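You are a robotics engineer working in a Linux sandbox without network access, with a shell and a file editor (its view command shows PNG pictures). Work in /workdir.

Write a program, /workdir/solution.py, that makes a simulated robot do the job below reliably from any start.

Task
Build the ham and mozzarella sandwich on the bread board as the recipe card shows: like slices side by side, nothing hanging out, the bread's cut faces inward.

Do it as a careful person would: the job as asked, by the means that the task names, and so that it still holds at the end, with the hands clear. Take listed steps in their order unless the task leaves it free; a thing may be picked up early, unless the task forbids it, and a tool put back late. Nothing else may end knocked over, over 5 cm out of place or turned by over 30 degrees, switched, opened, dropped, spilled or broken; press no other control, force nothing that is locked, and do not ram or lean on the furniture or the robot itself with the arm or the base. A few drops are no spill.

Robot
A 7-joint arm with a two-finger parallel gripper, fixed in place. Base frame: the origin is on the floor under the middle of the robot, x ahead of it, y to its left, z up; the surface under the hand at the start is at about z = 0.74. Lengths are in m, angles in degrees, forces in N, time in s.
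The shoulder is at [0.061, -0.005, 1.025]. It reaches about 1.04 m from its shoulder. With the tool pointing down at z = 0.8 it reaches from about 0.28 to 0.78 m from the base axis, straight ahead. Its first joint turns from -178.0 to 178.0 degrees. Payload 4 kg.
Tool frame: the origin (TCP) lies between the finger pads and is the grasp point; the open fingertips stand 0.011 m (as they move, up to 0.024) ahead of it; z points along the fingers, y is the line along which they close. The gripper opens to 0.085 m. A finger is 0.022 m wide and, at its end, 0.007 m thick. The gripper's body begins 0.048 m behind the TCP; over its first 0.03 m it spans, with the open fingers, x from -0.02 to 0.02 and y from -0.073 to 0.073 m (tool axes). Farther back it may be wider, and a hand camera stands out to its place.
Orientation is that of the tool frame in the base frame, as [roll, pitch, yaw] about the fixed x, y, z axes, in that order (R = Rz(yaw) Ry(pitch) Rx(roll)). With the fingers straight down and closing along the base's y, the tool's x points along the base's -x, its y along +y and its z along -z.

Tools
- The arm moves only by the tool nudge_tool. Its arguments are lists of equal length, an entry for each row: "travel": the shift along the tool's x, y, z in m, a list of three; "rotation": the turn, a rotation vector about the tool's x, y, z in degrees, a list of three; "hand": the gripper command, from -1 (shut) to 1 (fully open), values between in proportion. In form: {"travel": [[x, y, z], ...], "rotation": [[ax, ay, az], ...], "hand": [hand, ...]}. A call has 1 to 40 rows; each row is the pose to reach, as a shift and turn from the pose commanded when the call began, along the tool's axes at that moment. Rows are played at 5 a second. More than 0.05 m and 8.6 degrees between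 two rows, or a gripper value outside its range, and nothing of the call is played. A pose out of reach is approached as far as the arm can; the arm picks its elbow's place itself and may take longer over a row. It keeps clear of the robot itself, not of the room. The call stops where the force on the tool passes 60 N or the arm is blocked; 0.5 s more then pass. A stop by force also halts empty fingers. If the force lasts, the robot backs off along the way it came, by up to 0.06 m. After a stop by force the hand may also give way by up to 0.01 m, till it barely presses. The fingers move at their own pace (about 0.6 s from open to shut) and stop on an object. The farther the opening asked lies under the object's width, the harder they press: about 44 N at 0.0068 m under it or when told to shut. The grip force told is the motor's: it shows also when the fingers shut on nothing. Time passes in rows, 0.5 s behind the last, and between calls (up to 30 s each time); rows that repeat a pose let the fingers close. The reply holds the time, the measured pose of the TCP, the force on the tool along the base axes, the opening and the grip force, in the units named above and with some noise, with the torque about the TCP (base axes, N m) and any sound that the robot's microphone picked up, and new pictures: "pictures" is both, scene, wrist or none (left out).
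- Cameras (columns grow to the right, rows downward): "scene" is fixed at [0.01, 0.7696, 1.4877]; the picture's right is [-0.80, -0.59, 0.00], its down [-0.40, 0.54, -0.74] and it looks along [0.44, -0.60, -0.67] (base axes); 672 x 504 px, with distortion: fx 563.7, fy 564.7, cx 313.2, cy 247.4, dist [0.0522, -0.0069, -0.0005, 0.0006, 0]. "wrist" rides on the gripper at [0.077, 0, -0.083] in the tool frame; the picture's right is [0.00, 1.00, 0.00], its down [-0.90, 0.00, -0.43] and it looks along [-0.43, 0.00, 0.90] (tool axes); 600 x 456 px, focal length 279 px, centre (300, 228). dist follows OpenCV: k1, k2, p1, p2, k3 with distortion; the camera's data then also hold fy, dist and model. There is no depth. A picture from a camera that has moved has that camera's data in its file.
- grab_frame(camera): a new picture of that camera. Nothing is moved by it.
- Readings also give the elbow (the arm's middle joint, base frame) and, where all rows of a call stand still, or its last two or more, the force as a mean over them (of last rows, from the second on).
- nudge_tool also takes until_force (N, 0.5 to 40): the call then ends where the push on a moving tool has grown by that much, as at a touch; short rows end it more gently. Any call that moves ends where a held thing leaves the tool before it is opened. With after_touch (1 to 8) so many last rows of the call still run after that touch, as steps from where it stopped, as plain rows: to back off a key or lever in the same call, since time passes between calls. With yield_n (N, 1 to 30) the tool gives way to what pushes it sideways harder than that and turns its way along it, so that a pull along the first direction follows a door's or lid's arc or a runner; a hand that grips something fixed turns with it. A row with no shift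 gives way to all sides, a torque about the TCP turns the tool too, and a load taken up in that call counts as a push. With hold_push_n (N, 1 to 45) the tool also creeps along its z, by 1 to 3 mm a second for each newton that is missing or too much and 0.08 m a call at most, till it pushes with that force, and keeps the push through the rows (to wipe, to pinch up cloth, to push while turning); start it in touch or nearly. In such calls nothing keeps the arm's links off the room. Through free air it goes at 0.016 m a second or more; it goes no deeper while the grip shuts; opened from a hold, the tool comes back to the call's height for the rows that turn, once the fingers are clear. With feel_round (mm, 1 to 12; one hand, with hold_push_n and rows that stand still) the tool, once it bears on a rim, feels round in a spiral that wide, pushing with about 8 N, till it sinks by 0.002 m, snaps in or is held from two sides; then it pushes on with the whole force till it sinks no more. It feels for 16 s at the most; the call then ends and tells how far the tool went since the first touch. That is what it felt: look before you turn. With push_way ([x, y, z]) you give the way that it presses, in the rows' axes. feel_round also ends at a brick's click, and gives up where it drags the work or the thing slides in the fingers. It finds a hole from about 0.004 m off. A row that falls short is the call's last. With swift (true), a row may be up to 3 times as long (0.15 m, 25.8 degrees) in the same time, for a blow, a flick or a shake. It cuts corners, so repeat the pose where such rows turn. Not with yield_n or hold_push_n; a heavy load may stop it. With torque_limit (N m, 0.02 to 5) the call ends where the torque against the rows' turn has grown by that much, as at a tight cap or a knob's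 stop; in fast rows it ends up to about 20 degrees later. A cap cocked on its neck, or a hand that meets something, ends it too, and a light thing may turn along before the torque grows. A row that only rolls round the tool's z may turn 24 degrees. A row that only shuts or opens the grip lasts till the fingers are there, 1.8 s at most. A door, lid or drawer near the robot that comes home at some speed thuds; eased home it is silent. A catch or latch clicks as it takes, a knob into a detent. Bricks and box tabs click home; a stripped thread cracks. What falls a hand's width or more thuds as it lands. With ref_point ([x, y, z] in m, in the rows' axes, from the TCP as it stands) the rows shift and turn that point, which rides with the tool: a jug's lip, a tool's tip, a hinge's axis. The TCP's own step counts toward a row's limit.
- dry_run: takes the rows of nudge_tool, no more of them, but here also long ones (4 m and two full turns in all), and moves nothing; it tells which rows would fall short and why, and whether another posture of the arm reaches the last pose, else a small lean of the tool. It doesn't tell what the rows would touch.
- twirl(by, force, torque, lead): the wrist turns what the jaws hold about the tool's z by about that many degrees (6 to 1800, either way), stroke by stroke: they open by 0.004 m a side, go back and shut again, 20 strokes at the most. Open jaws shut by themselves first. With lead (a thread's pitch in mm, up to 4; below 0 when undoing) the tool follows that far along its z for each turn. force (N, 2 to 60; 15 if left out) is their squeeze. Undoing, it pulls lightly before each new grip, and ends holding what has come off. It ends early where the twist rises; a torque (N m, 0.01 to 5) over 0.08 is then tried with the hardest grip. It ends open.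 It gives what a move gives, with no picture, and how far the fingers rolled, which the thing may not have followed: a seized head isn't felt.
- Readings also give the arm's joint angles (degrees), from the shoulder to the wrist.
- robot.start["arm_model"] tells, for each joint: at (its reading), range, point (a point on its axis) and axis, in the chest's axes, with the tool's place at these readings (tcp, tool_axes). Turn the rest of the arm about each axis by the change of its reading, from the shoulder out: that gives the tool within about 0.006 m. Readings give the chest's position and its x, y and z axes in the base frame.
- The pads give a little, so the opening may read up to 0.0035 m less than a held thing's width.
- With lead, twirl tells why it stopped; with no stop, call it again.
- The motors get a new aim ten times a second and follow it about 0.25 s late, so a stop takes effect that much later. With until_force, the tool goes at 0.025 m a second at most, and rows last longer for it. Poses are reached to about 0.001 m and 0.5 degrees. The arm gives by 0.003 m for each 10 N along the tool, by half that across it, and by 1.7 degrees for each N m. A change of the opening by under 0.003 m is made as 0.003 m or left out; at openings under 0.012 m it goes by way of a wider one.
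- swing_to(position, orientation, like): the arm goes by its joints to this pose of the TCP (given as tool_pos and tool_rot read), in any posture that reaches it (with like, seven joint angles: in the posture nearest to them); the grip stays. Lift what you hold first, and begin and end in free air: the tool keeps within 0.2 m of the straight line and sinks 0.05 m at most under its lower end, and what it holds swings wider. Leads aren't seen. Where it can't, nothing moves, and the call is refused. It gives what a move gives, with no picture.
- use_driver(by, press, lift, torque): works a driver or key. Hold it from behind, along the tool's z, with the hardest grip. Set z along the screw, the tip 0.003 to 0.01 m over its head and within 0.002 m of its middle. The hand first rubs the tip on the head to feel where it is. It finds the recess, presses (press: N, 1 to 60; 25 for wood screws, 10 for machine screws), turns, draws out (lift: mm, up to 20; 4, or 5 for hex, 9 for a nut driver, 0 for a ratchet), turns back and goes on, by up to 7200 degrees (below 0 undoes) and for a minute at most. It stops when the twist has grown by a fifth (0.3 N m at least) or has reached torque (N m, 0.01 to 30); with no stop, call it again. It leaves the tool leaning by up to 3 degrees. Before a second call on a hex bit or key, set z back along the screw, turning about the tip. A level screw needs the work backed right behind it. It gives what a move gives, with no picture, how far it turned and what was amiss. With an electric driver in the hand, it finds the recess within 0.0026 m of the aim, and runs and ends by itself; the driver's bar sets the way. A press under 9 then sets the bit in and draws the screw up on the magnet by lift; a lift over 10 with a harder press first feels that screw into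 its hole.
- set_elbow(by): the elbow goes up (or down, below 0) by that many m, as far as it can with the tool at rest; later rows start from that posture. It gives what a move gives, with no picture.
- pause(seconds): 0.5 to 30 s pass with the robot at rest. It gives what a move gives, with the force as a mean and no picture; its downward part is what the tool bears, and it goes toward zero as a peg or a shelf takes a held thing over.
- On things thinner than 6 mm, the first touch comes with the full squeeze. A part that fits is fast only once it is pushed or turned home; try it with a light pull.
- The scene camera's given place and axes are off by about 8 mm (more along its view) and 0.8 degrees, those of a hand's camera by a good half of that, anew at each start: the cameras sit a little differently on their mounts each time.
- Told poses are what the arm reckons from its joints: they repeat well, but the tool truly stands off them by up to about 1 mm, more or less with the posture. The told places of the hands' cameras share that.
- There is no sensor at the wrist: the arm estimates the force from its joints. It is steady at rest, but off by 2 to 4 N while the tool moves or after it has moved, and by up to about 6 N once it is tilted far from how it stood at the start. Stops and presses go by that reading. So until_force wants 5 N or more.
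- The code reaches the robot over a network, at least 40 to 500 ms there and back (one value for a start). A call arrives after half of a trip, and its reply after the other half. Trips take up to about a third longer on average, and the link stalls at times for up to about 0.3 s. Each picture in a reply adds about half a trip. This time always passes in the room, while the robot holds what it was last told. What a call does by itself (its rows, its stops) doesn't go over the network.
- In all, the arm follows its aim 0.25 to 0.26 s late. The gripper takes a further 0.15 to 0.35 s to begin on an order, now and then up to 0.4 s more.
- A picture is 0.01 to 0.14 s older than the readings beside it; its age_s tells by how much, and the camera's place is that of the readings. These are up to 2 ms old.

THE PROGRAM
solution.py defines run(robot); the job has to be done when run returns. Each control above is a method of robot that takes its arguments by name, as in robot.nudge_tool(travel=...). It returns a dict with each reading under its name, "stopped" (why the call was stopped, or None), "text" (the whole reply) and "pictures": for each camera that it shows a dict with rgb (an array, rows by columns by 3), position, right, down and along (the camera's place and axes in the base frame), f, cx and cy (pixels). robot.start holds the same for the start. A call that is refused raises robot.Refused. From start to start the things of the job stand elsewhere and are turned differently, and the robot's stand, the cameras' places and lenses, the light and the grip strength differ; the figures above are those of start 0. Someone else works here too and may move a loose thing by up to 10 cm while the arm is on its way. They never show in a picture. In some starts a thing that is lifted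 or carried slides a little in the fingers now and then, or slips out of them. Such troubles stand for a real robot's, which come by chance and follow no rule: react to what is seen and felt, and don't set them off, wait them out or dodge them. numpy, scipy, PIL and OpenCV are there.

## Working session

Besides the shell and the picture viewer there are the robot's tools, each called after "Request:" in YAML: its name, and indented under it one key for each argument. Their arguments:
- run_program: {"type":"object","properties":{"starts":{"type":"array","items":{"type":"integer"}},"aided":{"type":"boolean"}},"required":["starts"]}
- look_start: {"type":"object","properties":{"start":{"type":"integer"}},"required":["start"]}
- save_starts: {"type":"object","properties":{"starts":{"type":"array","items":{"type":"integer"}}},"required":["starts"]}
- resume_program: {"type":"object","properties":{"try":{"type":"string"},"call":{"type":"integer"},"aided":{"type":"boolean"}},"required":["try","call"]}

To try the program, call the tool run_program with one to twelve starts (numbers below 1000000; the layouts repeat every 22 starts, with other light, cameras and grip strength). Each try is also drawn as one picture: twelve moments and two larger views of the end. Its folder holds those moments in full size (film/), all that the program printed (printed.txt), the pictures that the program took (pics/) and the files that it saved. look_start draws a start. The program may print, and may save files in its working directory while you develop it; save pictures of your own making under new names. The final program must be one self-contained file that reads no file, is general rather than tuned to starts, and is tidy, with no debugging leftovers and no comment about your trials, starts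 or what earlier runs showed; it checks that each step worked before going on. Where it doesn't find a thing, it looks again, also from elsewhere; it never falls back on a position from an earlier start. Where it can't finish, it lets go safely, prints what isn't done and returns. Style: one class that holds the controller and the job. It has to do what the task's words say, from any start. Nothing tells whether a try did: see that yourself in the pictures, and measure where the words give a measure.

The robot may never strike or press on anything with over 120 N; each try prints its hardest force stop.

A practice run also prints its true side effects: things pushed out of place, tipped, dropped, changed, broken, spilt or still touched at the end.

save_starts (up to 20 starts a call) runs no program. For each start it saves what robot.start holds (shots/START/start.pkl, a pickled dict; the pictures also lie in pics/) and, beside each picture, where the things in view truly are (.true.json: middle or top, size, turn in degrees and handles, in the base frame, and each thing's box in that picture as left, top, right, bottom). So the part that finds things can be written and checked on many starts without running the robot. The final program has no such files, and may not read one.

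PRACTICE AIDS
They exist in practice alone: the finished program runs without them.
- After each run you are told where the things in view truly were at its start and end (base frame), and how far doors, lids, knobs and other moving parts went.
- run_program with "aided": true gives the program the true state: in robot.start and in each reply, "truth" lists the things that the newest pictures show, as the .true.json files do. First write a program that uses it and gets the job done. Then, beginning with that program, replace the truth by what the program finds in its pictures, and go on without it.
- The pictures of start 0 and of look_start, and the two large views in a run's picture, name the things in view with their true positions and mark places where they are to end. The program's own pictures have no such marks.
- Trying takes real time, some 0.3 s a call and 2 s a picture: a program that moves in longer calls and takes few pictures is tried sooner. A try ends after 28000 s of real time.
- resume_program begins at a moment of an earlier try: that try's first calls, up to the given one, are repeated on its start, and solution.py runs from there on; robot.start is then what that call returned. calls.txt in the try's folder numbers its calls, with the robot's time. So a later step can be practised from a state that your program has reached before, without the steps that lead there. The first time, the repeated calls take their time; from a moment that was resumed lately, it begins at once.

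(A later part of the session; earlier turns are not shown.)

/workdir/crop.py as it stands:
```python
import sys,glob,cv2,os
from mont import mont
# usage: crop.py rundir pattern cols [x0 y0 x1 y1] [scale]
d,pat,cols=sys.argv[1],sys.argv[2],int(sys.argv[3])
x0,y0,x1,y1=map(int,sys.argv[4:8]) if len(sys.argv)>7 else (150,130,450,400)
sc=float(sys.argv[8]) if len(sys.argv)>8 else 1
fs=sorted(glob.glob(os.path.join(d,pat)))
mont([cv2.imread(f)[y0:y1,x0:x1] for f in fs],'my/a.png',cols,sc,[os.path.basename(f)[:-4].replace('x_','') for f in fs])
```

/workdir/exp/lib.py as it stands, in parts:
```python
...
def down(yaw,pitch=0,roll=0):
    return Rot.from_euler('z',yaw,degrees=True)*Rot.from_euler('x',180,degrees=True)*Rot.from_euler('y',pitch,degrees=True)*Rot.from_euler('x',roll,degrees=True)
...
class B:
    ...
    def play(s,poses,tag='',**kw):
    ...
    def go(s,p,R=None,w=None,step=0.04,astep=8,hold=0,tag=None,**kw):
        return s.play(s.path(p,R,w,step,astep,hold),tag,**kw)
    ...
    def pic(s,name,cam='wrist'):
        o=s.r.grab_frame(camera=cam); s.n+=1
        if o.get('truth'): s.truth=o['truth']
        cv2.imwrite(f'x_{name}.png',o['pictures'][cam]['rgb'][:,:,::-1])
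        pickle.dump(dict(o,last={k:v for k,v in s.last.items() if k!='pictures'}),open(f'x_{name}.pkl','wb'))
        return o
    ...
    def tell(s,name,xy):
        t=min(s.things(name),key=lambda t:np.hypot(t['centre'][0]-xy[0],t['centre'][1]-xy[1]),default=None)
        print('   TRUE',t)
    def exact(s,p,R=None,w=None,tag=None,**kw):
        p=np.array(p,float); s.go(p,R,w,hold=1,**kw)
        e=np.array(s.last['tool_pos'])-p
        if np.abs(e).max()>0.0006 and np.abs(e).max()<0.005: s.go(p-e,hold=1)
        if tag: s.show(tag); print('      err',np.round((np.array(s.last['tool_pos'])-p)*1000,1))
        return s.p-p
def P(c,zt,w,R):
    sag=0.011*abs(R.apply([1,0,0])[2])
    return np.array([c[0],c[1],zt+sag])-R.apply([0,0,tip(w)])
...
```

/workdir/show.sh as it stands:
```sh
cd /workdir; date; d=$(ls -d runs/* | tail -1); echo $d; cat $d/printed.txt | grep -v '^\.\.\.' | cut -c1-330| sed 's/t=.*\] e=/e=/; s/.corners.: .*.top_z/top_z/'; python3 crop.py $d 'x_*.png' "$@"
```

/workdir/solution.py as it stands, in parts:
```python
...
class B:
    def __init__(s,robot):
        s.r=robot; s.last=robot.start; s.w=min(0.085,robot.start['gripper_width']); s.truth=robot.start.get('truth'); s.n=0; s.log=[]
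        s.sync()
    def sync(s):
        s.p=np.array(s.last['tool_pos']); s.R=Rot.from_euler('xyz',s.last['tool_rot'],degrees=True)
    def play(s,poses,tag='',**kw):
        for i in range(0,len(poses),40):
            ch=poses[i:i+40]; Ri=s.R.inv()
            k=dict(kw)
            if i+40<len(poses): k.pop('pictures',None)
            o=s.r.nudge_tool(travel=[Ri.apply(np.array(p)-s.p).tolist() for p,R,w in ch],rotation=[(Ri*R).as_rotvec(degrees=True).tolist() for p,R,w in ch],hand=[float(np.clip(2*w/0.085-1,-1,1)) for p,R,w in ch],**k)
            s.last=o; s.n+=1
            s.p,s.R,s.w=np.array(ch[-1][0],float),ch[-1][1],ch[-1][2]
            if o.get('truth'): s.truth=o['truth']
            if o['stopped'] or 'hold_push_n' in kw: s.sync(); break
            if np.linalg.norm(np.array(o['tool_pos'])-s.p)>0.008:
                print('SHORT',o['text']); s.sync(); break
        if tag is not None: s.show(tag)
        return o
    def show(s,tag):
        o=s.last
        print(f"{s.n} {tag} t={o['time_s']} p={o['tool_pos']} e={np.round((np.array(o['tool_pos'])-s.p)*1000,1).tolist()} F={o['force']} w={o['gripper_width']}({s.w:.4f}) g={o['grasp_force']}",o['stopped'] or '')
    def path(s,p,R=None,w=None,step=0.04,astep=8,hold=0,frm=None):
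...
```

Request:
resume_program:
  try: "007_start0"
  call: 78
  aided: true

```text
start 0: the program ran to its end; ended at 179 s after 39 calls; force stops 0; side effects: none; picture: runs/011_start0/film.png
truly, at the start (base frame, m): roll bottom middle [0.453, 0.522, 0.753], turned -83.0 degrees; courgette slice middle [0.622, 0.543, 0.747], turned -83.0 degrees; tomato slice middle [0.435, -0.015, 0.748], turned -51.0 degrees; tomato slice middle [0.415, -0.121, 0.748], turned -1.0 degrees; mozzarella slice middle [0.506, -0.028, 0.749]; mozzarella slice middle [0.487, -0.134, 0.749]; ham slice middle [0.583, -0.043, 0.745], its own corners [[0.562, -0.006, 0.745], [0.55, -0.069, 0.745], [0.604, -0.08, 0.745], [0.616, -0.016, 0.745]], 100% lying open; ham slice middle [0.562, -0.149, 0.745], its own corners [[0.541, -0.112, 0.745], [0.53, -0.175, 0.745], [0.583, -0.185, 0.745], [0.596, -0.122, 0.745]], 100% lying open; rocket leaf middle [0.651, -0.056, 0.745], its own corners [[0.643, -0.03, 0.745], [0.634, -0.077, 0.745], [0.66, -0.083, 0.745], [0.669, -0.034, 0.745]], 100% lying open; rocket leaf middle [0.631, -0.162, 0.745], its own corners [[0.623, -0.135, 0.746], [0.614, -0.183, 0.746], [0.639, -0.188, 0.746], [0.649, -0.14, 0.746]], 100% lying open; roll top middle [0.537, 0.533, 0.756], turned -83.0 degrees; bread board middle [0.538, 0.229, 0.748], turned 86.0 degrees; blue platter middle [0.536, -0.089, 0.745], turned -101.0 degrees
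truly, at the end (base frame, m): roll bottom middle [0.543, 0.231, 0.765], turned -90.0 degrees; courgette slice middle [0.543, 0.231, 0.778], turned -90.0 degrees; tomato slice middle [0.527, 0.192, 0.785], turned 83.0 degrees; mozzarella slice middle [0.536, 0.256, 0.794]; mozzarella slice middle [0.584, 0.197, 0.773]; ham slice middle [0.549, 0.261, 0.797], its own corners [[0.524, 0.295, 0.803], [0.52, 0.233, 0.802], [0.574, 0.228, 0.791], [0.574, 0.288, 0.779]], 100% lying open; ham slice middle [0.636, 0.177, 0.751], its own corners [[0.666, 0.201, 0.744], [0.644, 0.141, 0.741], [0.629, 0.152, 0.774], [0.625, 0.215, 0.765]], 69% lying open; rocket leaf middle [0.651, -0.056, 0.745], its own corners [[0.643, -0.03, 0.745], [0.634, -0.077, 0.745], [0.66, -0.083, 0.745], [0.669, -0.034, 0.745]], 100% lying open; rocket leaf middle [0.631, -0.162, 0.745], its own corners [[0.623, -0.135, 0.746], [0.614, -0.183, 0.746], [0.639, -0.188, 0.746], [0.649, -0.14, 0.746]], 100% lying open; roll top middle [0.537, 0.533, 0.756], turned -83.0 degrees; bread board middle [0.538, 0.229, 0.748], turned 86.0 degrees; recipe card middle [0.859, 0.201, 0.873], turned -88.0 degrees; blue platter middle [0.557, 0.535, 0.745], turned -83.0 degrees; blue platter middle [0.536, -0.089, 0.745], turned -101.0 degrees
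7] w=0.0032(0.0000) g=9.9 
26 lift t=165.1 p=[0.563, -0.1496, 0.8758] e=[0.0, -0.6, 1.6] F=[2.0, 0.0, 1.0] w=0.0032(0.0000) g=9.8 
   TRUE {'name': 'ham slice', 'centre': [0.564, -0.15, 0.841], 'corners': [[0.545, -0.178, 0.845], [0.567, -0.186, 0.836], [0.583, -0.121, 0.826], [0.555, -0.115, 0.845]], 'top_z': 0.858, 'own_corners': [[0.555, -0.115, 0.845], [0.542, -0.174, 0.839], [0.57, -0.182, 0.823], [0.583, -0.121, 0.826]], 'lies_open': 0.48}
32 set t=172.2 p=[0.5376, 0.1958, 0.8247] e=[0.1, -1.4, 1.2] F=[1.4, -0.4, 4.9] w=0.0032(0.0000) g=9.7 
34 open t=175.4 p=[0.537, 0.1957, 0.8208] e=[-0.5, -1.5, -0.9] F=[2.1, -1.3, 1.2] w=0.042(0.0420) g=0.1 
   TRUE {'name': 'ham slice', 'centre': [0.549, 0.261, 0.797], 'corners': [[0.52, 0.233, 0.802], [0.574, 0.228, 0.791], [0.574, 0.288, 0.779], [0.524, 0.295, 0.803]], 'top_z': 0.806, 'own_corners': [[0.524, 0.295, 0.803], [0.52, 0.233, 0.802], [0.574, 0.228, 0.791], [0.574, 0.288, 0.779]], 'lies_open': 1.0}
   aim [0.53669804 0.19608039]
.........................................................................................................................................................................................................................................................................................................................................................................................................................................................................................................................................................................................................................................................................................................................................................................................................................................................................................................................................................................................................................................................................................................................................................................................................................................................................................................................................................................................................................................................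...................................................................................................
```

```bash
bash /workdir/show.sh 6 180 120 420 400
```

```text
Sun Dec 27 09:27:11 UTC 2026
runs/011_start0
4 h0 down e=[-0.0, -1.2, 2.6] F=[0.0, 0.9, 4.7] w=0.0245(0.0240) g=0.0 
5 shut e=[0.9, -1.6, 3.1] F=[-0.2, 0.8, 5.7] w=0.0025(0.0000) g=43.8 
7 lift e=[-0.2, -0.2, 0.4] F=[3.0, 1.2, -0.6] w=0.0025(0.0000) g=43.8 
   TRUE {'name': 'ham slice', 'centre': [0.568, -0.04, 0.833], top_z': 0.856, 'own_corners': [[0.562, -0.008, 0.854], [0.547, -0.064, 0.853], [0.569, -0.073, 0.807], [0.583, -0.01, 0.808]], 'lies_open': 0.38}
12  e=[-0.6, -0.5, -1.7] F=[0.4, -0.4, 1.2] w=0.0025(0.0000) g=43.8 
14 set e=[-0.3, -1.1, -0.9] F=[0.0, 0.0, 1.8] w=0.0025(0.0000) g=43.9 
   TRUE {'name': 'ham slice', 'centre': [0.551, 0.262, 0.798], top_z': 0.806, 'own_corners': [[0.526, 0.293, 0.803], [0.521, 0.235, 0.8], [0.575, 0.228, 0.794], [0.577, 0.289, 0.784]], 'lies_open': 0.94}
16 open e=[-0.3, -0.7, -0.9] F=[0.3, 0.7, 1.1] w=0.0285(0.0280) g=0.0 
   TRUE {'name': 'ham slice', 'centre': [0.549, 0.261, 0.797], top_z': 0.805, 'own_corners': [[0.525, 0.295, 0.802], [0.52, 0.233, 0.801], [0.574, 0.228, 0.792], [0.574, 0.288, 0.779]], 'lies_open': 1.0}
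   aim [0.54130196 0.26191961]
23 h1 down e=[-0.1, -1.3, 2.6] F=[0.4, 0.4, 3.5] w=0.0405(0.0400) g=0.6 
24 shut e=[0.9, -1.6, 2.9] F=[-0.1, 0.2, 3.7] w=0.0032(0.0000) g=9.9 
26 lift e=[0.0, -0.6, 1.6] F=[2.0, 0.0, 1.0] w=0.0032(0.0000) g=9.8 
   TRUE {'name': 'ham slice', 'centre': [0.564, -0.15, 0.841], top_z': 0.858, 'own_corners': [[0.555, -0.115, 0.845], [0.542, -0.174, 0.839], [0.57, -0.182, 0.823], [0.583, -0.121, 0.826]], 'lies_open': 0.48}
32 set e=[0.1, -1.4, 1.2] F=[1.4, -0.4, 4.9] w=0.0032(0.0000) g=9.7 
34 open e=[-0.5, -1.5, -0.9] F=[2.1, -1.3, 1.2] w=0.042(0.0420) g=0.1 
   TRUE {'name': 'ham slice', 'centre': [0.549, 0.261, 0.797], top_z': 0.806, 'own_corners': [[0.524, 0.295, 0.803], [0.52, 0.233, 0.802], [0.574, 0.228, 0.791], [0.574, 0.288, 0.779]], 'lies_open': 1.0}
   aim [0.53669804 0.19608039]
```

View /workdir/my/a.png

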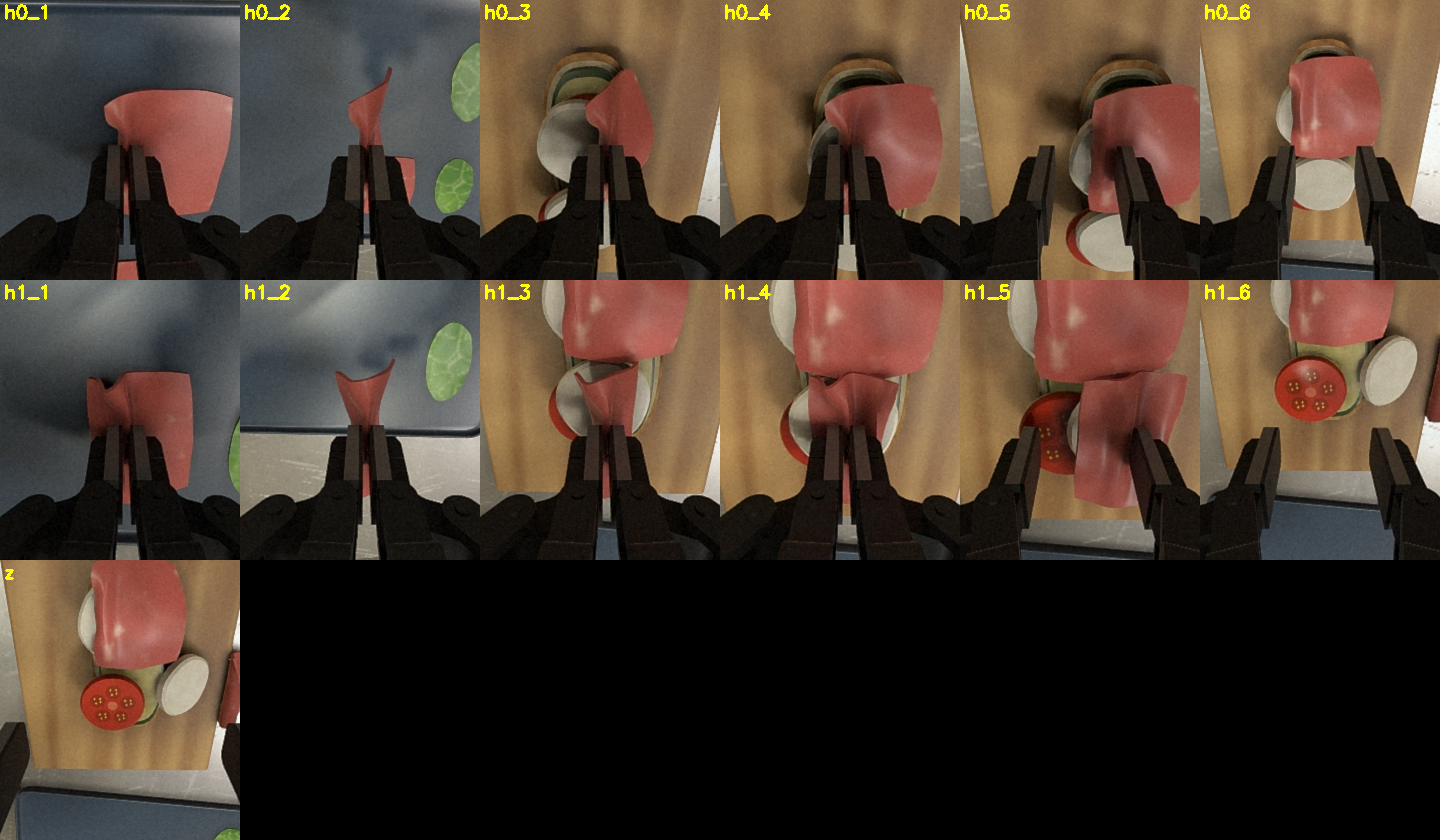

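```bash
cd /workdir
cat > exp/e9.py <<'E'
H=[((0.583,-0.043),79.2),((0.563,-0.149),80.1)]
def run(robot):
    b=B(robot); b.w=0.064; name='ham slice'
    bd=np.array([0.539,0.229]); by=86; u=np.array([math.cos(math.radians(by)),math.sin(math.radians(by))])
    for nm,(c,yaw),w0,side,off,dy,L in [('h0',H[0],0.024,0.020,0.033,0,0.044),('h1',H[1],0.024,0.025,-0.033,-90,0.054)]:
        R=down(yaw+dy); w1=0; zf=0.744; zp=0.798
        c=np.array(c)-side*R.apply([0,1,0])[:2]
        b.go([c[0],c[1],0.85],R,w=w0)
        d=b.exact(P(c,zf+0.012,w0,R))
        b.go(P(c,zf,w0,R)+d,step=0.01,hold=1,tag=nm+' down')
        b.go(b.p,w=0,hold=3,tag='shut'); b.pic(nm+'_1')
        b.go(P(c,0.865,w1,R),step=0.015,hold=1,tag='lift'); b.pic(nm+'_2'); b.tell(name,c)
        q=bd+u*off; R=down(by+dy); v=-R.apply([0,1,0])[:2]
        e=side-0.0015; a0=e-(L-0.012)
        b.go(P(q+a0*v,0.865,w1,R),R,step=0.03)
        d=b.exact(P(q+a0*v,zp+L+0.006,w1,R))
        pts=[(a0+(e-a0)*k/10,L+(0.008-L)*k/10) for k in range(11)]
        b.play([(P(q+a*v,zp+h,0,R)+d,R,0) for a,h in pts[:6]]); b.pic(nm+'_3'); b.tell('mozzarella slice',q)
        b.play([(P(q+a*v,zp+h,0,R)+d,R,0) for a,h in pts[6:]],'set'); b.pic(nm+'_4'); b.tell(name,q); b.tell('mozzarella slice',q)
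        b.go(P(q+e*v,zp+0.0045,0,R)+d)
        b.play([(P(q+(e+w/3)*v,zp+0.0045,0,R)+d,R,w) for w in (0.014,0.028) for _ in range(3)],'open'); b.pic(nm+'_5')
        b.go(P(q+0.02*v,0.85,w1,R)+d,step=0.01,hold=2); b.pic(nm+'_6'); b.tell(name,q); b.tell('mozzarella slice',q)
        print('   aim',q)
    b.go(P(bd,0.86,w1,R),w=0.085,hold=3); b.pic('z')
    print('.'*1500)
E
cat exp/lib.py exp/e9.py > solution.py
```

```text
(no output)
```

Request:
resume_program:
  try: "007_start0"
  call: 78
  aided: true

```text
start 0: the program ran to its end; ended at 176 s after 42 calls; force stops 0; side effects: none; picture: runs/012_start0/film.png
truly, at the start (base frame, m): roll bottom middle [0.453, 0.522, 0.753], turned -83.0 degrees; courgette slice middle [0.622, 0.543, 0.747], turned -83.0 degrees; tomato slice middle [0.435, -0.015, 0.748], turned -51.0 degrees; tomato slice middle [0.415, -0.121, 0.748], turned -1.0 degrees; mozzarella slice middle [0.506, -0.028, 0.749]; mozzarella slice middle [0.487, -0.134, 0.749]; ham slice middle [0.583, -0.043, 0.745], its own corners [[0.562, -0.006, 0.745], [0.55, -0.069, 0.745], [0.604, -0.08, 0.745], [0.616, -0.016, 0.745]], 100% lying open; ham slice middle [0.562, -0.149, 0.745], its own corners [[0.541, -0.112, 0.745], [0.53, -0.175, 0.745], [0.583, -0.185, 0.745], [0.596, -0.122, 0.745]], 100% lying open; rocket leaf middle [0.651, -0.056, 0.745], its own corners [[0.643, -0.03, 0.745], [0.634, -0.077, 0.745], [0.66, -0.083, 0.745], [0.669, -0.034, 0.745]], 100% lying open; rocket leaf middle [0.631, -0.162, 0.745], its own corners [[0.623, -0.135, 0.746], [0.614, -0.183, 0.746], [0.639, -0.188, 0.746], [0.649, -0.14, 0.746]], 100% lying open; roll top middle [0.537, 0.533, 0.756], turned -83.0 degrees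; bread board middle [0.538, 0.229, 0.748], turned 86.0 degrees; blue platter middle [0.536, -0.089, 0.745], turned -101.0 degrees
truly, at the end (base frame, m): roll bottom middle [0.543, 0.231, 0.765], turned -90.0 degrees; courgette slice middle [0.543, 0.231, 0.778], turned -90.0 degrees; tomato slice middle [0.544, 0.259, 0.785], turned 48.0 degrees; tomato slice middle [0.528, 0.192, 0.785], turned 83.0 degrees; mozzarella slice middle [0.54, 0.256, 0.794]; ham slice middle [0.582, -0.043, 0.745], its own corners [[0.561, -0.006, 0.745], [0.549, -0.069, 0.745], [0.603, -0.08, 0.745], [0.615, -0.016, 0.745]], 100% lying open; ham slice middle [0.537, 0.2, 0.798], its own corners [[0.513, 0.234, 0.795], [0.507, 0.172, 0.795], [0.561, 0.167, 0.796], [0.566, 0.228, 0.793]], 100% lying open; rocket leaf middle [0.651, -0.056, 0.745], its own corners [[0.643, -0.03, 0.745], [0.634, -0.077, 0.745], [0.66, -0.083, 0.745], [0.669, -0.034, 0.745]], 100% lying open; rocket leaf middle [0.631, -0.162, 0.745], its own corners [[0.623, -0.135, 0.746], [0.614, -0.183, 0.746], [0.639, -0.188, 0.746], [0.649, -0.14, 0.746]], 100% lying open; roll top middle [0.537, 0.533, 0.756], turned -83.0 degrees; bread board middle [0.538, 0.229, 0.748], turned 86.0 degrees; recipe card middle [0.859, 0.201, 0.873], turned -88.0 degrees; blue platter middle [0.557, 0.535, 0.745], turned -83.0 degrees; blue platter middle [0.536, -0.089, 0.745], turned -101.0 degrees
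808], [0.516, 0.232, 0.809]], 'top_z': 0.812, 'own_corners': [[0.516, 0.232, 0.809], [0.506, 0.173, 0.796], [0.56, 0.167, 0.796], [0.563, 0.225, 0.808]], 'lies_open': 0.92}
   TRUE {'name': 'mozzarella slice', 'centre': [0.536, 0.201, 0.794], 'corners': [[0.517, 0.185, 0.794], [0.548, 0.178, 0.794], [0.56, 0.213, 0.794], [0.524, 0.223, 0.796]], 'top_z': 0.798}
37 open t=171.8 p=[0.5391, 0.2281, 0.826] e=[-0.4, -1.1, -1.5] F=[0.8, -0.7, 0.8] w=0.0275(0.0280) g=0.0 
   TRUE {'name': 'ham slice', 'centre': [0.537, 0.2, 0.798], 'corners': [[0.507, 0.172, 0.795], [0.561, 0.167, 0.796], [0.566, 0.228, 0.793], [0.513, 0.234, 0.795]], 'top_z': 0.801, 'own_corners': [[0.513, 0.234, 0.795], [0.507, 0.172, 0.795], [0.561, 0.167, 0.796], [0.566, 0.228, 0.793]], 'lies_open': 1.0}
   TRUE {'name': 'mozzarella slice', 'centre': [0.536, 0.201, 0.794], 'corners': [[0.513, 0.193, 0.794], [0.548, 0.177, 0.794], [0.56, 0.213, 0.794], [0.527, 0.224, 0.794]], 'top_z': 0.798}
   aim [0.53669804 0.19608039]
.........................................................................................................................................................................................................................................................................................................................................................................................................................................................................................................................................................................................................................................................................................................................................................................................................................................................................................................................................................................................................................................................................................................................................................................................................................................................................................................................................................................................................................................................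...................................................................................................
```

```bash
bash /workdir/show.sh 7 170 120 450 400
```

```text
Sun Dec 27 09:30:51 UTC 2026
runs/012_start0
4 h0 down e=[-0.0, -1.3, 0.9] F=[1.7, 0.3, 3.7] w=0.0245(0.0240) g=0.0 
5 shut e=[0.3, -1.3, 0.9] F=[2.5, -0.1, 3.5] w=0.0(0.0000) g=32.0 
7 lift e=[-0.1, -0.3, -0.1] F=[2.5, 0.3, 1.3] w=0.0(0.0000) g=31.5 
   TRUE {'name': 'ham slice', 'centre': [0.582, -0.043, 0.745], top_z': 0.745, 'own_corners': [[0.561, -0.006, 0.745], [0.549, -0.069, 0.745], [0.603, -0.08, 0.745], [0.615, -0.016, 0.745]], 'lies_open': 1.0}
12  e=[-0.9, -0.8, -1.4] F=[1.9, -0.5, 2.4] w=0.0(0.0000) g=31.5 
   TRUE {'name': 'mozzarella slice', 'centre': [0.54, 0.256, 0.794], top_z': 0.798}
14 set e=[-0.5, -1.0, -1.0] F=[2.2, -0.3, 0.4] w=0.0(0.0000) g=32.1 
   TRUE {'name': 'ham slice', 'centre': [0.582, -0.043, 0.745], top_z': 0.745, 'own_corners': [[0.561, -0.006, 0.745], [0.549, -0.069, 0.745], [0.603, -0.08, 0.745], [0.615, -0.016, 0.745]], 'lies_open': 1.0}
   TRUE {'name': 'mozzarella slice', 'centre': [0.54, 0.256, 0.794], top_z': 0.798}
17 open e=[-0.3, -0.9, -0.7] F=[2.3, 0.6, 1.7] w=0.028(0.0280) g=0.0 
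   TRUE {'name': 'ham slice', 'centre': [0.582, -0.043, 0.745], top_z': 0.745, 'own_corners': [[0.561, -0.006, 0.745], [0.549, -0.069, 0.745], [0.603, -0.08, 0.745], [0.615, -0.016, 0.745]], 'lies_open': 1.0}
   TRUE {'name': 'mozzarella slice', 'centre': [0.54, 0.256, 0.794], top_z': 0.798}
   aim [0.54130196 0.26191961]
24 h1 down e=[-0.4, -1.2, 1.8] F=[2.6, -0.6, 3.4] w=0.024(0.0240) g=0.5 
25 shut e=[-0.3, -1.7, 2.0] F=[2.4, -0.8, 4.1] w=0.0027(0.0000) g=44.1 
27 lift e=[0.2, 0.1, 0.5] F=[0.7, 0.6, -0.3] w=0.0027(0.0000) g=44.0 
   TRUE {'name': 'ham slice', 'centre': [0.568, -0.126, 0.845], top_z': 0.873, 'own_corners': [[0.545, -0.111, 0.87], [0.542, -0.119, 0.814], [0.595, -0.132, 0.816], [0.592, -0.121, 0.868]], 'lies_open': 0.18}
32  e=[-0.1, -0.6, -1.4] F=[0.7, -0.8, -0.7] w=0.0027(0.0000) g=43.6 
   TRUE {'name': 'mozzarella slice', 'centre': [0.536, 0.201, 0.794], top_z': 0.798}
34 set e=[-0.4, -0.3, -1.6] F=[0.9, -1.5, 0.4] w=0.0027(0.0000) g=43.9 
   TRUE {'name': 'ham slice', 'centre': [0.536, 0.199, 0.801], top_z': 0.812, 'own_corners': [[0.516, 0.232, 0.809], [0.506, 0.173, 0.796], [0.56, 0.167, 0.796], [0.563, 0.225, 0.808]], 'lies_open': 0.92}
   TRUE {'name': 'mozzarella slice', 'centre': [0.536, 0.201, 0.794], top_z': 0.798}
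37 open e=[-0.4, -1.1, -1.5] F=[0.8, -0.7, 0.8] w=0.0275(0.0280) g=0.0 
   TRUE {'name': 'ham slice', 'centre': [0.537, 0.2, 0.798], top_z': 0.801, 'own_corners': [[0.513, 0.234, 0.795], [0.507, 0.172, 0.795], [0.561, 0.167, 0.796], [0.566, 0.228, 0.793]], 'lies_open': 1.0}
   TRUE {'name': 'mozzarella slice', 'centre': [0.536, 0.201, 0.794], top_z': 0.798}
   aim [0.53669804 0.19608039]
```

View /workdir/my/a.png

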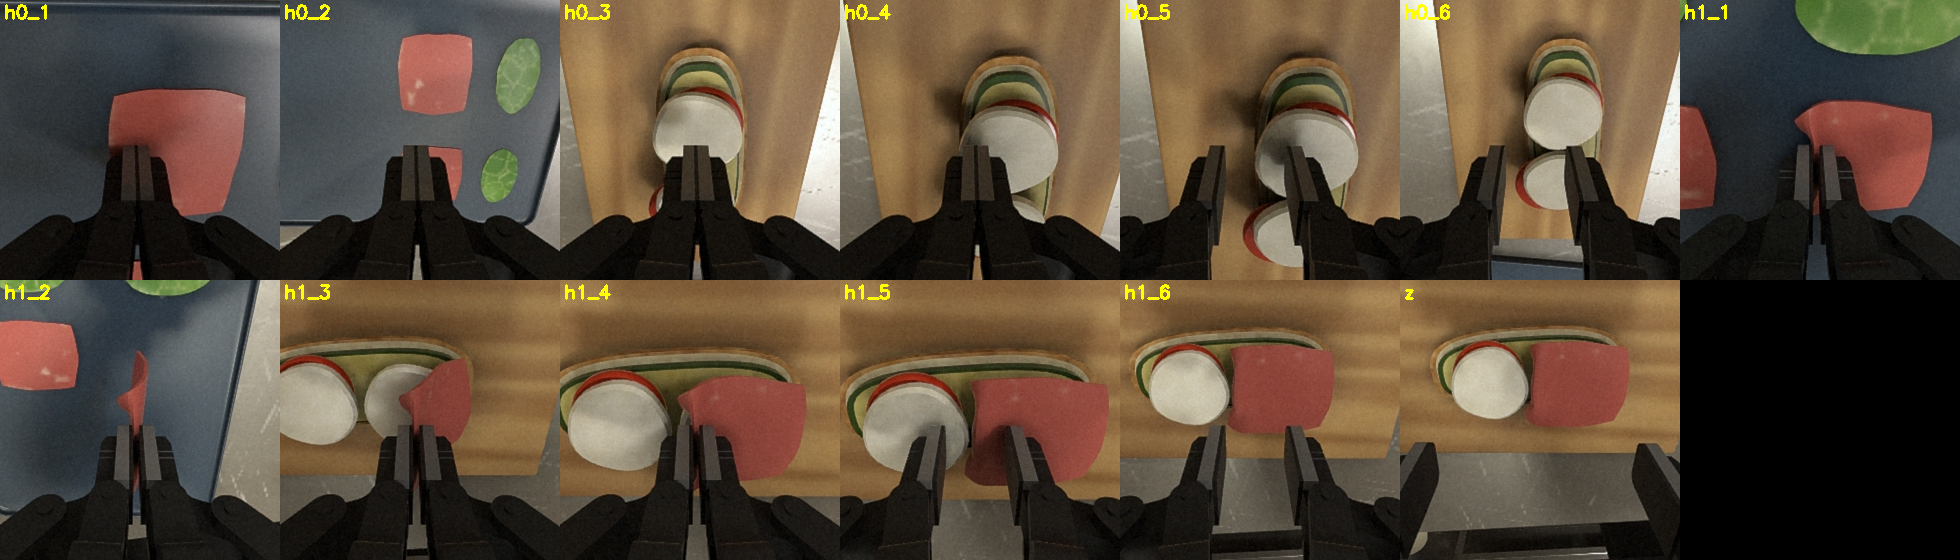

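```bash
cd /workdir
cat > exp/full.py <<'E'
import json, math
import numpy as np, cv2
from scipy.spatial.transform import Rotation as Rot
SHOULDER=np.array([0.06,0,1.025])
KINDS={ # name: length,width,height,open,grip,tips,stiff
 'roll bottom':(0.144,0.060,0.018,0.072,0.053,0.0075),
 'courgette slice':(0.130,0.048,0.007,0.062,0.046,0.001),
 'tomato slice':(0.05,0.05,0.008,0.066,0.0458,0.001),
 'mozzarella slice':(0.051,0.051,0.0085,0.066,0.047,0.001),
 'ham slice':(0.065,0.055,0.002,0.024,0.0,0),
 'rocket leaf':(0.065,0.032,0.003,0.044,0.021,0),
 'roll top':(0.144,0.060,0.025,0.072,0.052,0.0015)}
def tip(w): return 0.0105+math.sqrt(0.0575**2-(0.037-(0.0854-w)/2)**2)-0.044
def down(yaw,tilt=0,roll=0): return Rot.from_euler('ZXYX'[:3],[yaw,180,tilt],degrees=True)*Rot.from_euler('x',roll,degrees=True)
def near(a,ref,per=180): return ref+(a-ref+per/2)%per-per/2
def az(p): return math.degrees(math.atan2(p[1],p[0]-0.06))
def unit(a): return np.array([math.cos(math.radians(a)),math.sin(math.radians(a))])
def P(c,z,w,R):
    return np.array([c[0],c[1],z+0.011*abs(R.apply([1,0,0])[2])])-R.apply([0,0,tip(w)])
def span(p,R): return np.linalg.norm(p-R.apply([0,0,0.3095])-SHOULDER)
class J:
    def __init__(s,r):
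        s.r=r; s.last=r.start; s.w=0.085; s.known={}; s.k=0; s.f=open('log.jsonl','w'); s.note(r.start,'start')
    def note(s,o,tag):
        s.truth=o.get('truth') or []
        if 'wrist' in o.get('pictures',{}):
            c=o['pictures']['wrist']; cv2.imwrite(f'w{s.k:03d}.png',c['rgb'][:,:,::-1])
            s.f.write(json.dumps(dict(k=s.k,tag=tag,truth=s.truth,cam={a:(b.tolist() if hasattr(b,'tolist') else b) for a,b in c.items() if a!='rgb'},tool=[s.last['tool_pos'],s.last['tool_rot'],s.last['gripper_width'],s.last['grasp_force']],t=s.last['time_s']))+'\n'); s.f.flush(); s.k+=1
    def pic(s,tag): s.note(s.r.grab_frame(camera='wrist'),tag)
    @property
    def p(s): return np.array(s.last['tool_pos'])
    @property
    def R(s): return Rot.from_euler('xyz',s.last['tool_rot'],degrees=True)
    def show(s,tag):
        o=s.last; print(f"{tag} t={o['time_s']} p={o['tool_pos']} F={o['force']} w={o['gripper_width']} g={o['grasp_force']}")
    def play(s,rows,**kw):
        Ri=s.R.inv(); p0=s.p
        o=s.r.nudge_tool(travel=[Ri.apply(p-p0).tolist() for p,R,w in rows],rotation=[(Ri*R).as_rotvec(degrees=True).tolist() for p,R,w in rows],hand=[float(np.clip(2*w/0.085-1,-1,1)) for p,R,w in rows],**kw)
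        s.last=o; s.w=rows[-1][2]
        if o['stopped']: print('   STOP',o['time_s'],o['stopped'],o['gripper_width'],o['grasp_force'])
        for l in o['text'].split('\n'):
            if 'reach' in l or 'sound' in l or 'heard' in l: print('   TEXT',o['time_s'],l)
        return o
    def go(s,p,R=None,w=None,step=0.04,hold=0,**kw):
        p0,R0=s.p,s.R; R=R0 if R is None else R; w=s.w if w is None else w; p=np.array(p,float)
        y0=R0.as_euler('ZXY',degrees=True)[0]
        x0=R0.apply([1,0,0]); x1=R.apply([1,0,0])
        a0=near(math.degrees(math.atan2(x0[1],x0[0])),az(p0),360); a1=near(math.degrees(math.atan2(x1[1],x1[0])),az(p),360)
        L0=Rot.from_euler('z',-a0,degrees=True)*R0; L1=Rot.from_euler('z',-a1,degrees=True)*R; rv=(L0.inv()*L1).as_rotvec()
        n=max(1,math.ceil(np.linalg.norm(p-p0)/step),math.ceil(math.hypot(a1-a0,np.degrees(np.linalg.norm(rv)))/8))
        rows=[(p0+(p-p0)*k/n,Rot.from_euler('z',a0+(a1-a0)*k/n,degrees=True)*L0*Rot.from_rotvec(rv*k/n),w) for k in range(1,n+1)]+[(p,R,w)]*hold
        return s.play(rows[:40],**kw)
    def exact(s,p,R=None,**kw):
        s.go(p,R,hold=1,**kw)
        for _ in range(2):
            if np.abs(s.p-p).max()>0.0007: s.go(p,R,hold=1)
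    def hand(s,w,n=3): s.play([(s.p,s.R,w)]*n)
    def find(s,name,xy=None):
        c=[t for t in s.truth if t['name']==name]
        if not c: return None
        t=min(c,key=lambda t:np.hypot(t['centre'][0]-xy[0],t['centre'][1]-xy[1]) if xy is not None else 0)
        if 'own_corners' in t:
            q=np.array(t['own_corners']); e=max([q[1]-q[0],q[2]-q[1]],key=np.linalg.norm); yaw=math.degrees(math.atan2(e[1],e[0]))
        else: yaw=t.get('yaw',0)
        return np.array(t['centre']),yaw,t
    def stance(s,c,z,yaw,w):
        for t in range(0,58,2):
            R=down(yaw,t)
            if span(P(c,z,w,R),R)<0.722 and span(P(c,z+0.03,w,R),R)<0.727: return R
    def view(s,c,z,yaw,tag,w=0.085):
        for t in range(0,58,2):
            R=down(yaw,t); p=np.array([c[0],c[1],z])-R.apply([0.025,0,0.095])
            if span(p,R)<0.715: break
        else: return s.view(c,z,az(c),tag,w)
        s.go(p,R,w=w,hold=1); s.pic(tag)
    def floor(s,c,z,w,R,press):
        s.exact(P(c,z+0.012,w,R),R,step=0.02)
        aim=P(c,z-0.002,w,R); s.go(aim,R,step=0.006,hold=1)
        i=s.p[2]-aim[2]; zf=z-0.002+i
        print(f'   floor {zf:.4f} i={i*1000:.1f} F={s.last["force"][2]} xy={np.round((s.p-aim)[:2]*1000,1)}')
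        s.go(s.p+[0,0,i-press],hold=1)
        return zf
    def run(s):
        R=down(90); s.last=s.r.swing_to(position=[0.55,0.55,1.03][:1]+[0.25,1.04],orientation=R.as_euler('xyz',degrees=True).tolist(),like=[27,25,0,85,0,70,63])
        for p,yaw,t in [((0.55,0.25,1.04),90,0),((0.52,0.42,1.04),90,25),((0.55,-0.1,1.04),90,0)]:
            s.go(p,down(yaw,t),hold=1); s.pic('survey')
            for x in s.truth: s.known.setdefault(x['name'],{})[tuple(x['centre'])]=1
        fill=np.mean([c for n in ['tomato slice','mozzarella slice','ham slice','rocket leaf'] for c in s.known[n]],0)
        for yaw in (100,10,-80):
            R=down(yaw,0); p=np.array([fill[0],fill[1],0.93])-R.apply([0.0,0,0]); s.go(p,R,hold=1); s.pic('cal')
        todo={n:[np.array(c) for c in v] for n,v in s.known.items()}
        bd=todo['bread board'][0]; s.view(bd,0.84,90,'board'); bd,by,_=s.find('bread board'); by=near(by,az(bd)); u=unit(by)
        top=s.floor(bd,0.756,0.085,down(by),0); s.go(s.p+[0,0,0.07]); bd=bd[:2]
        for name,offs in [('roll bottom',[0]),('courgette slice',[0]),('tomato slice',[.029,-.029]),('mozzarella slice',[.029,-.029]),('ham slice',[.033,-.033]),('rocket leaf',[.033,-.033]),('roll top',[0])]:
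            L,W,H,w0,w1,tips=KINDS[name]; turn=90 if name[0]=='h' else 0
            for off in offs:
                c=todo[name].pop(0); yaw=(90 if name[:2] in('ro','co') else 0)
                print('==',name,off,c)
                for attempt in range(3):
                    s.view(c,0.75,yaw,'find '+name)
                    f=s.find(name,c)
                    if f is None: print('NOT SEEN'); return
                    if np.linalg.norm(f[0]-c)>0.004: print('   MOVED',c,f[2])
                    c,a,_=f
                    if name=='rocket leaf' and np.hypot(c[0]-0.06,c[1])>0.712:
                        yaw=near(a+90,az(c)); d=unit(yaw); g=c[:2]+d*0.023
                        for t in range(16,50,2):
                            R=down(yaw,t)
                            if span(P(g+d*0.011,0.78,0.024,R),R)<0.722: break
                        g=g+d*0.011*math.cos(math.radians(t))
                        s.go(P(g,0.775,0.024,R),R,w=0.024); s.floor(g,0.744,0.024,R,0.0002); s.pic('push0')
                        dist=np.hypot(c[0]-0.06,c[1])-0.69+0.007
                        s.go(s.p-np.r_[d*dist,0],step=0.008); s.show('   pushed'); s.pic('push1'); s.go(s.p+np.r_[d*0.004,0.03]); c=c-np.r_[d*(dist-0.007),0]; yaw=90
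                        continue
                    yaw=near(a+turn,az(c)+(10 if name=='rocket leaf' else 0)) if name[0] not in 'tm' else near(s.find('blue platter',c)[1]+90,az(c)) if s.find('blue platter',c) else 0
                    shift=0; g=c[:2]
                    if name=='ham slice':
                        sg=1 if attempt!=1 else -1
                        g=g+sg*0.025*down(yaw).apply([0,1,0])[:2]
                    R=s.stance(g,0.745,yaw,w1)
                    if name=='courgette slice':
                        for shift in (0,0.01,0.02,0.03):
                            g=c[:2]-unit(yaw)*shift; R=s.stance(g,0.745,yaw,w1)
                            if R is not None and abs(R.apply([1,0,0])[2])<0.3+shift*15: break
                    tilt=math.degrees(math.asin(R.apply([1,0,0])[2])); print('   yaw',round(yaw),'tilt',round(tilt),'shift',shift)
                    s.go(P(g,0.785 if name[:4]=='roll' else 0.77,w1,R),R,w=w0)
                    if name=='roll bottom': s.exact(P(g,0.744+tips,w1,R),R,step=0.015)
                    elif name=='ham slice': s.floor(g,0.7445,w0,R,0.0025)
                    else:
                        zf=s.floor(g,0.744,w0,R,0.0003 if name=='rocket leaf' else -(tips+(tip(w1)-tip(w0))*math.cos(math.radians(tilt))))
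                    if name=='rocket leaf':
                        s.play([(s.p+[0,0,tip(w)-tip(w0)],s.R,w) for w in (0.036,0.036,0.029,0.029,w1,w1,w1)])
                    else:
                        s.hand(w1,4)
                    s.show('   grip'); s.pic('grip '+name)
                    hang=0.056 if name=='ham slice' else 0.005
                    zc=max(top,0.765)+0.02+hang
                    s.go(P(g-unit(az(g))*0.015,zc,w1,R),R,step=0.015); s.show('   lift'); s.pic('lift '+name)
                    f=s.find(name,c)
                    if f[0][2]>0.765: break
                    print('   NOT LIFTED',f[2]); c=f[0]
                q=bd+u*off; yaw2=by
                if name=='ham slice':
                    yaw2=near(by+90,az(q)); R=down(yaw2,tilt); v=-np.sign(off)*u
                    if sg*R.apply([0,1,0])[:2]@v<0: yaw2+=180; R=down(yaw2,tilt)
                    e=0.0205; a0=e-0.042
                    print('   yaw2',near(yaw2-az(q),0,360))
                    s.exact(P(q+a0*v,top+0.061,0,R),R,step=0.03); s.pic('hover '+name); s.show('   hover')
                    s.play([(P(q+(a0+(e-a0)*k/10)*v,top+0.054-0.046*k/10,0,R),R,0) for k in range(11)]); s.pic('set '+name)
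                    s.go(P(q+e*v,top+0.0045,0,R),R)
                    s.play([(P(q+(e+w/3)*v,top+0.0045,0,R),R,w) for w in (0.014,0.028) for _ in range(3)])
                else:
                    R=down(by,tilt); g=q-u*shift
                    s.exact(P(g,top+tips+0.02,w1,R),R,step=0.03); s.pic('hover '+name); s.show('   hover'); print('   held',s.find(name,q)[2])
                    s.go(P(g,top+tips+(0.002 if name=='rocket leaf' else 0.0008),w1,R),R,step=0.005,hold=1); s.show('   set')
                    s.hand(w0)
                s.go(s.p+[0,0,0.03 if name!='roll top' else 0.04],step=0.015)
                s.view(bd,top+H,by,'placed '+name)
                f=s.find(name,q); e=f[0][:2]-q; print('   ERR along %.1f across %.1f'%(e@u*1000,e@unit(by+90)*1000),'yaw %.0f'%near(f[1]-by,0),'z',f[0][2],f[2].get('lies_open',''),f[2].get('tilt',''),'| roll',[(t['centre'],t['yaw']) for t in s.truth if t['name']=='roll bottom'])
            top+=H
        s.go(s.p+[0,0,0.1]); s.pic('end')
def run(robot):
    try: J(robot).run()
    finally: print('.'*1500)
E
cp exp/full.py solution.py
```

```text
(no output)
```

Request:
run_program:
  starts: [11,16]
  aided: true

```text
start 11: the program ran to its end; ended at 481 s after 283 calls; force stops 0; side effects: none; picture: runs/013_start11/film.png
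truly, at the start (base frame, m): roll bottom middle [0.513, 0.557, 0.753], turned -83.0 degrees; courgette slice middle [0.682, 0.577, 0.747], turned -83.0 degrees; tomato slice middle [0.577, -0.005, 0.748], turned -63.0 degrees; tomato slice middle [0.534, -0.105, 0.748], turned -13.0 degrees; mozzarella slice middle [0.643, -0.033, 0.749]; mozzarella slice middle [0.601, -0.133, 0.749]; ham slice middle [0.715, -0.064, 0.745], its own corners [[0.702, -0.024, 0.745], [0.677, -0.083, 0.745], [0.727, -0.105, 0.745], [0.753, -0.045, 0.745]], 100% lying open; ham slice middle [0.672, -0.164, 0.745], its own corners [[0.659, -0.122, 0.745], [0.635, -0.182, 0.745], [0.685, -0.203, 0.745], [0.711, -0.145, 0.745]], 100% lying open; rocket leaf middle [0.779, -0.092, 0.745], its own corners [[0.777, -0.064, 0.745], [0.758, -0.109, 0.745], [0.781, -0.12, 0.745], [0.801, -0.074, 0.745]], 100% lying open; rocket leaf middle [0.737, -0.191, 0.745], its own corners [[0.734, -0.163, 0.746], [0.715, -0.208, 0.746], [0.739, -0.218, 0.746], [0.758, -0.173, 0.746]], 100% lying open; roll top middle [0.598, 0.567, 0.756], turned -83.0 degrees; bread board middle [0.651, 0.255, 0.748], turned -84.0 degrees
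truly, at the end (base frame, m): roll bottom middle [0.651, 0.255, 0.765], turned -85.0 degrees; courgette slice middle [0.68, 0.576, 0.747], turned -86.0 degrees; tomato slice middle [0.648, 0.282, 0.778], turned 53.0 degrees; tomato slice middle [0.654, 0.224, 0.778], turned 105.0 degrees; mozzarella slice middle [0.655, 0.226, 0.787]; ham slice middle [0.649, 0.284, 0.791], its own corners [[0.618, 0.312, 0.79], [0.626, 0.251, 0.788], [0.679, 0.257, 0.785], [0.673, 0.318, 0.788]], 100% lying open; ham slice middle [0.658, 0.225, 0.793], its own corners [[0.691, 0.198, 0.786], [0.679, 0.259, 0.801], [0.628, 0.252, 0.791], [0.636, 0.189, 0.789]], 100% lying open; rocket leaf middle [0.648, 0.289, 0.796], its own corners [[0.633, 0.312, 0.795], [0.639, 0.263, 0.796], [0.664, 0.266, 0.794], [0.657, 0.315, 0.795]], 100% lying open; rocket leaf middle [0.652, 0.22, 0.797], its own corners [[0.635, 0.243, 0.798], [0.643, 0.195, 0.795], [0.667, 0.198, 0.795], [0.661, 0.247, 0.799]], 100% lying open; roll top middle [0.614, 0.393, 0.769], turned -79.0 degrees; bread board middle [0.651, 0.255, 0.748], turned -84.0 degrees; recipe card middle [0.995, 0.21, 0.873], turned -90.0 degrees; blue platter middle [0.659, -0.099, 0.745], turned -113.0 degrees; blue platter middle [0.618, 0.569, 0.745], turned -83.0 degrees
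 pose is now the measured one 0.0525 0.0
   lift t=451.6 p=[0.5823, 0.5372, 0.8495] F=[-1.1, 0.0, -1.7] w=0.0525 g=0.0
   NOT LIFTED {'name': 'roll top', 'centre': [0.588, 0.517, 0.756], 'size': [0.144, 0.06, 0.025], 'yaw': -76.0, 'tilt': 0, 'foot_top_z': [0.744, 0.769]}
   yaw 104 tilt 8 shift 0
   floor 0.7444 i=2.4 F=4.2 xy=[0.5 0.4]
   grip t=464.2 p=[0.5889, 0.5156, 0.7676] F=[0.5, -0.5, 1.1] w=0.0531 g=1.9
   STOP 466.8 stopped in row 6: the held thing left the tool; the commanded pose is now the measured one 0.0525 1.1
   lift t=466.8 p=[0.5785, 0.5039, 0.8472] F=[-0.3, -0.9, 1.5] w=0.0525 g=1.1
   hover t=470.5 p=[0.6516, 0.2516, 0.846] F=[-0.3, -0.2, -0.7] w=0.0525 g=0.0
   held {'name': 'roll top', 'centre': [0.614, 0.393, 0.769], 'size': [0.144, 0.06, 0.025], 'yaw': -79.0, 'tilt': 6, 'foot_top_z': [0.748, 0.789]}
   set t=473.1 p=[0.6506, 0.253, 0.826] F=[0.9, -0.1, -0.4] w=0.0525 g=0.0
   ERR along 141.1 across 22.4 yaw 5 z 0.769  6 | roll [([0.651, 0.255, 0.765], -85.0)]
.........................................................................................................................................................................................................................................................................................................................................................................................................................................................................................................................................................................................................................................................................................................................................................................................................................................................................................................................................................................................................................................................................................................................................................................................................................................................................................................................................................................................................................................................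...................................................................................................

start 16: the program ran to its end; ended at 408 s after 296 calls; force stops 0; side effects: none; picture: runs/013_start16/film.png
truly, at the start (base frame, m): roll bottom middle [0.534, 0.455, 0.753], turned -102.0 degrees; courgette slice middle [0.7, 0.419, 0.747], turned -102.0 degrees; tomato slice middle [0.571, -0.112, 0.748], turned -38.0 degrees; tomato slice middle [0.575, -0.22, 0.748], turned 12.0 degrees; mozzarella slice middle [0.643, -0.109, 0.749]; mozzarella slice middle [0.648, -0.217, 0.749]; ham slice middle [0.721, -0.106, 0.745], its own corners [[0.692, -0.075, 0.745], [0.695, -0.139, 0.745], [0.75, -0.137, 0.745], [0.747, -0.072, 0.745]], 100% lying open; ham slice middle [0.725, -0.214, 0.745], its own corners [[0.696, -0.182, 0.745], [0.699, -0.247, 0.745], [0.754, -0.244, 0.745], [0.752, -0.18, 0.745]], 100% lying open; rocket leaf middle [0.791, -0.103, 0.745], its own corners [[0.777, -0.079, 0.745], [0.779, -0.128, 0.745], [0.805, -0.127, 0.745], [0.803, -0.077, 0.745]], 100% lying open; rocket leaf middle [0.795, -0.211, 0.745], its own corners [[0.781, -0.186, 0.746], [0.783, -0.235, 0.746], [0.809, -0.234, 0.746], [0.807, -0.185, 0.746]], 100% lying open; roll top middle [0.617, 0.437, 0.756], turned -102.0 degrees; bread board middle [0.666, 0.143, 0.748], turned 170.0 degrees; blue platter middle [0.637, 0.433, 0.745], turned -102.0 degrees
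truly, at the end (base frame, m): roll bottom middle [0.666, 0.143, 0.765], turned 170.0 degrees; courgette slice middle [0.666, 0.143, 0.778], turned 170.0 degrees; tomato slice middle [0.637, 0.147, 0.785], turned 0.0 degrees; ham slice middle [0.7, 0.139, 0.797], its own corners [[0.666, 0.117, 0.795], [0.727, 0.107, 0.795], [0.736, 0.161, 0.792], [0.673, 0.171, 0.794]], 100% lying open; ham slice middle [0.708, -0.213, 0.745], its own corners [[0.676, -0.185, 0.745], [0.685, -0.248, 0.745], [0.739, -0.242, 0.745], [0.732, -0.178, 0.745]], 100% lying open; roll top middle [0.665, 0.143, 0.814], turned 170.0 degrees; bread board middle [0.666, 0.143, 0.748], turned 170.0 degrees; blue platter middle [0.637, 0.433, 0.745], turned -102.0 degrees; recipe card middle [1.002, 0.208, 0.873], turned -92.0 degrees; blue platter middle [0.686, -0.161, 0.745], turned -88.0 degrees
5], [0.665, 0.149, 0.834], [0.602, 0.155, 0.83]], 'top_z': 0.837, 'own_corners': [[0.609, 0.141, 0.82], [0.656, 0.135, 0.829], [0.657, 0.154, 0.829], [0.609, 0.159, 0.826]], 'lies_open': 0.85}
   set t=377.1 p=[0.6332, 0.1483, 0.8254] F=[1.0, -0.1, 0.9] w=0.0192 g=0.1
   ERR along 0.2 across -3.8 yaw 4 z 0.802 1.0  | roll [([0.666, 0.143, 0.765], 170.0)]
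== roll top 0 [0.617 0.437 0.756]
   yaw 78 tilt 0 shift 0
   floor 0.7441 i=2.1 F=3.9 xy=[0.1 0.1]
   grip t=394.0 p=[0.6173, 0.4367, 0.7666] F=[1.6, -0.6, 1.8] w=0.0508 g=2.9
   lift t=396.2 p=[0.6052, 0.4278, 0.8471] F=[0.3, -0.5, 1.0] w=0.0508 g=3.1
   hover t=399.9 p=[0.6661, 0.1431, 0.8445] F=[1.0, 0.1, -0.3] w=0.0508 g=2.9
   held {'name': 'roll top', 'centre': [0.667, 0.143, 0.835], 'size': [0.144, 0.06, 0.025], 'yaw': 170.0, 'tilt': 0, 'foot_top_z': [0.822, 0.847]}
   set t=401.8 p=[0.6657, 0.1433, 0.8252] F=[1.1, -0.5, 0.8] w=0.0508 g=3.4
   ERR along -1.0 across -0.2 yaw 0 z 0.814  2 | roll [([0.666, 0.143, 0.765], 170.0)]
............................................................................................................................................................................................................................................................................................................................................................................................................................................................................................................................................................................................................................................................................................................................................................................................................................................................................................................................................................................................................................................................................................................................................................................................................................................................................................................................................................................................................................................................................................................................................................
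```

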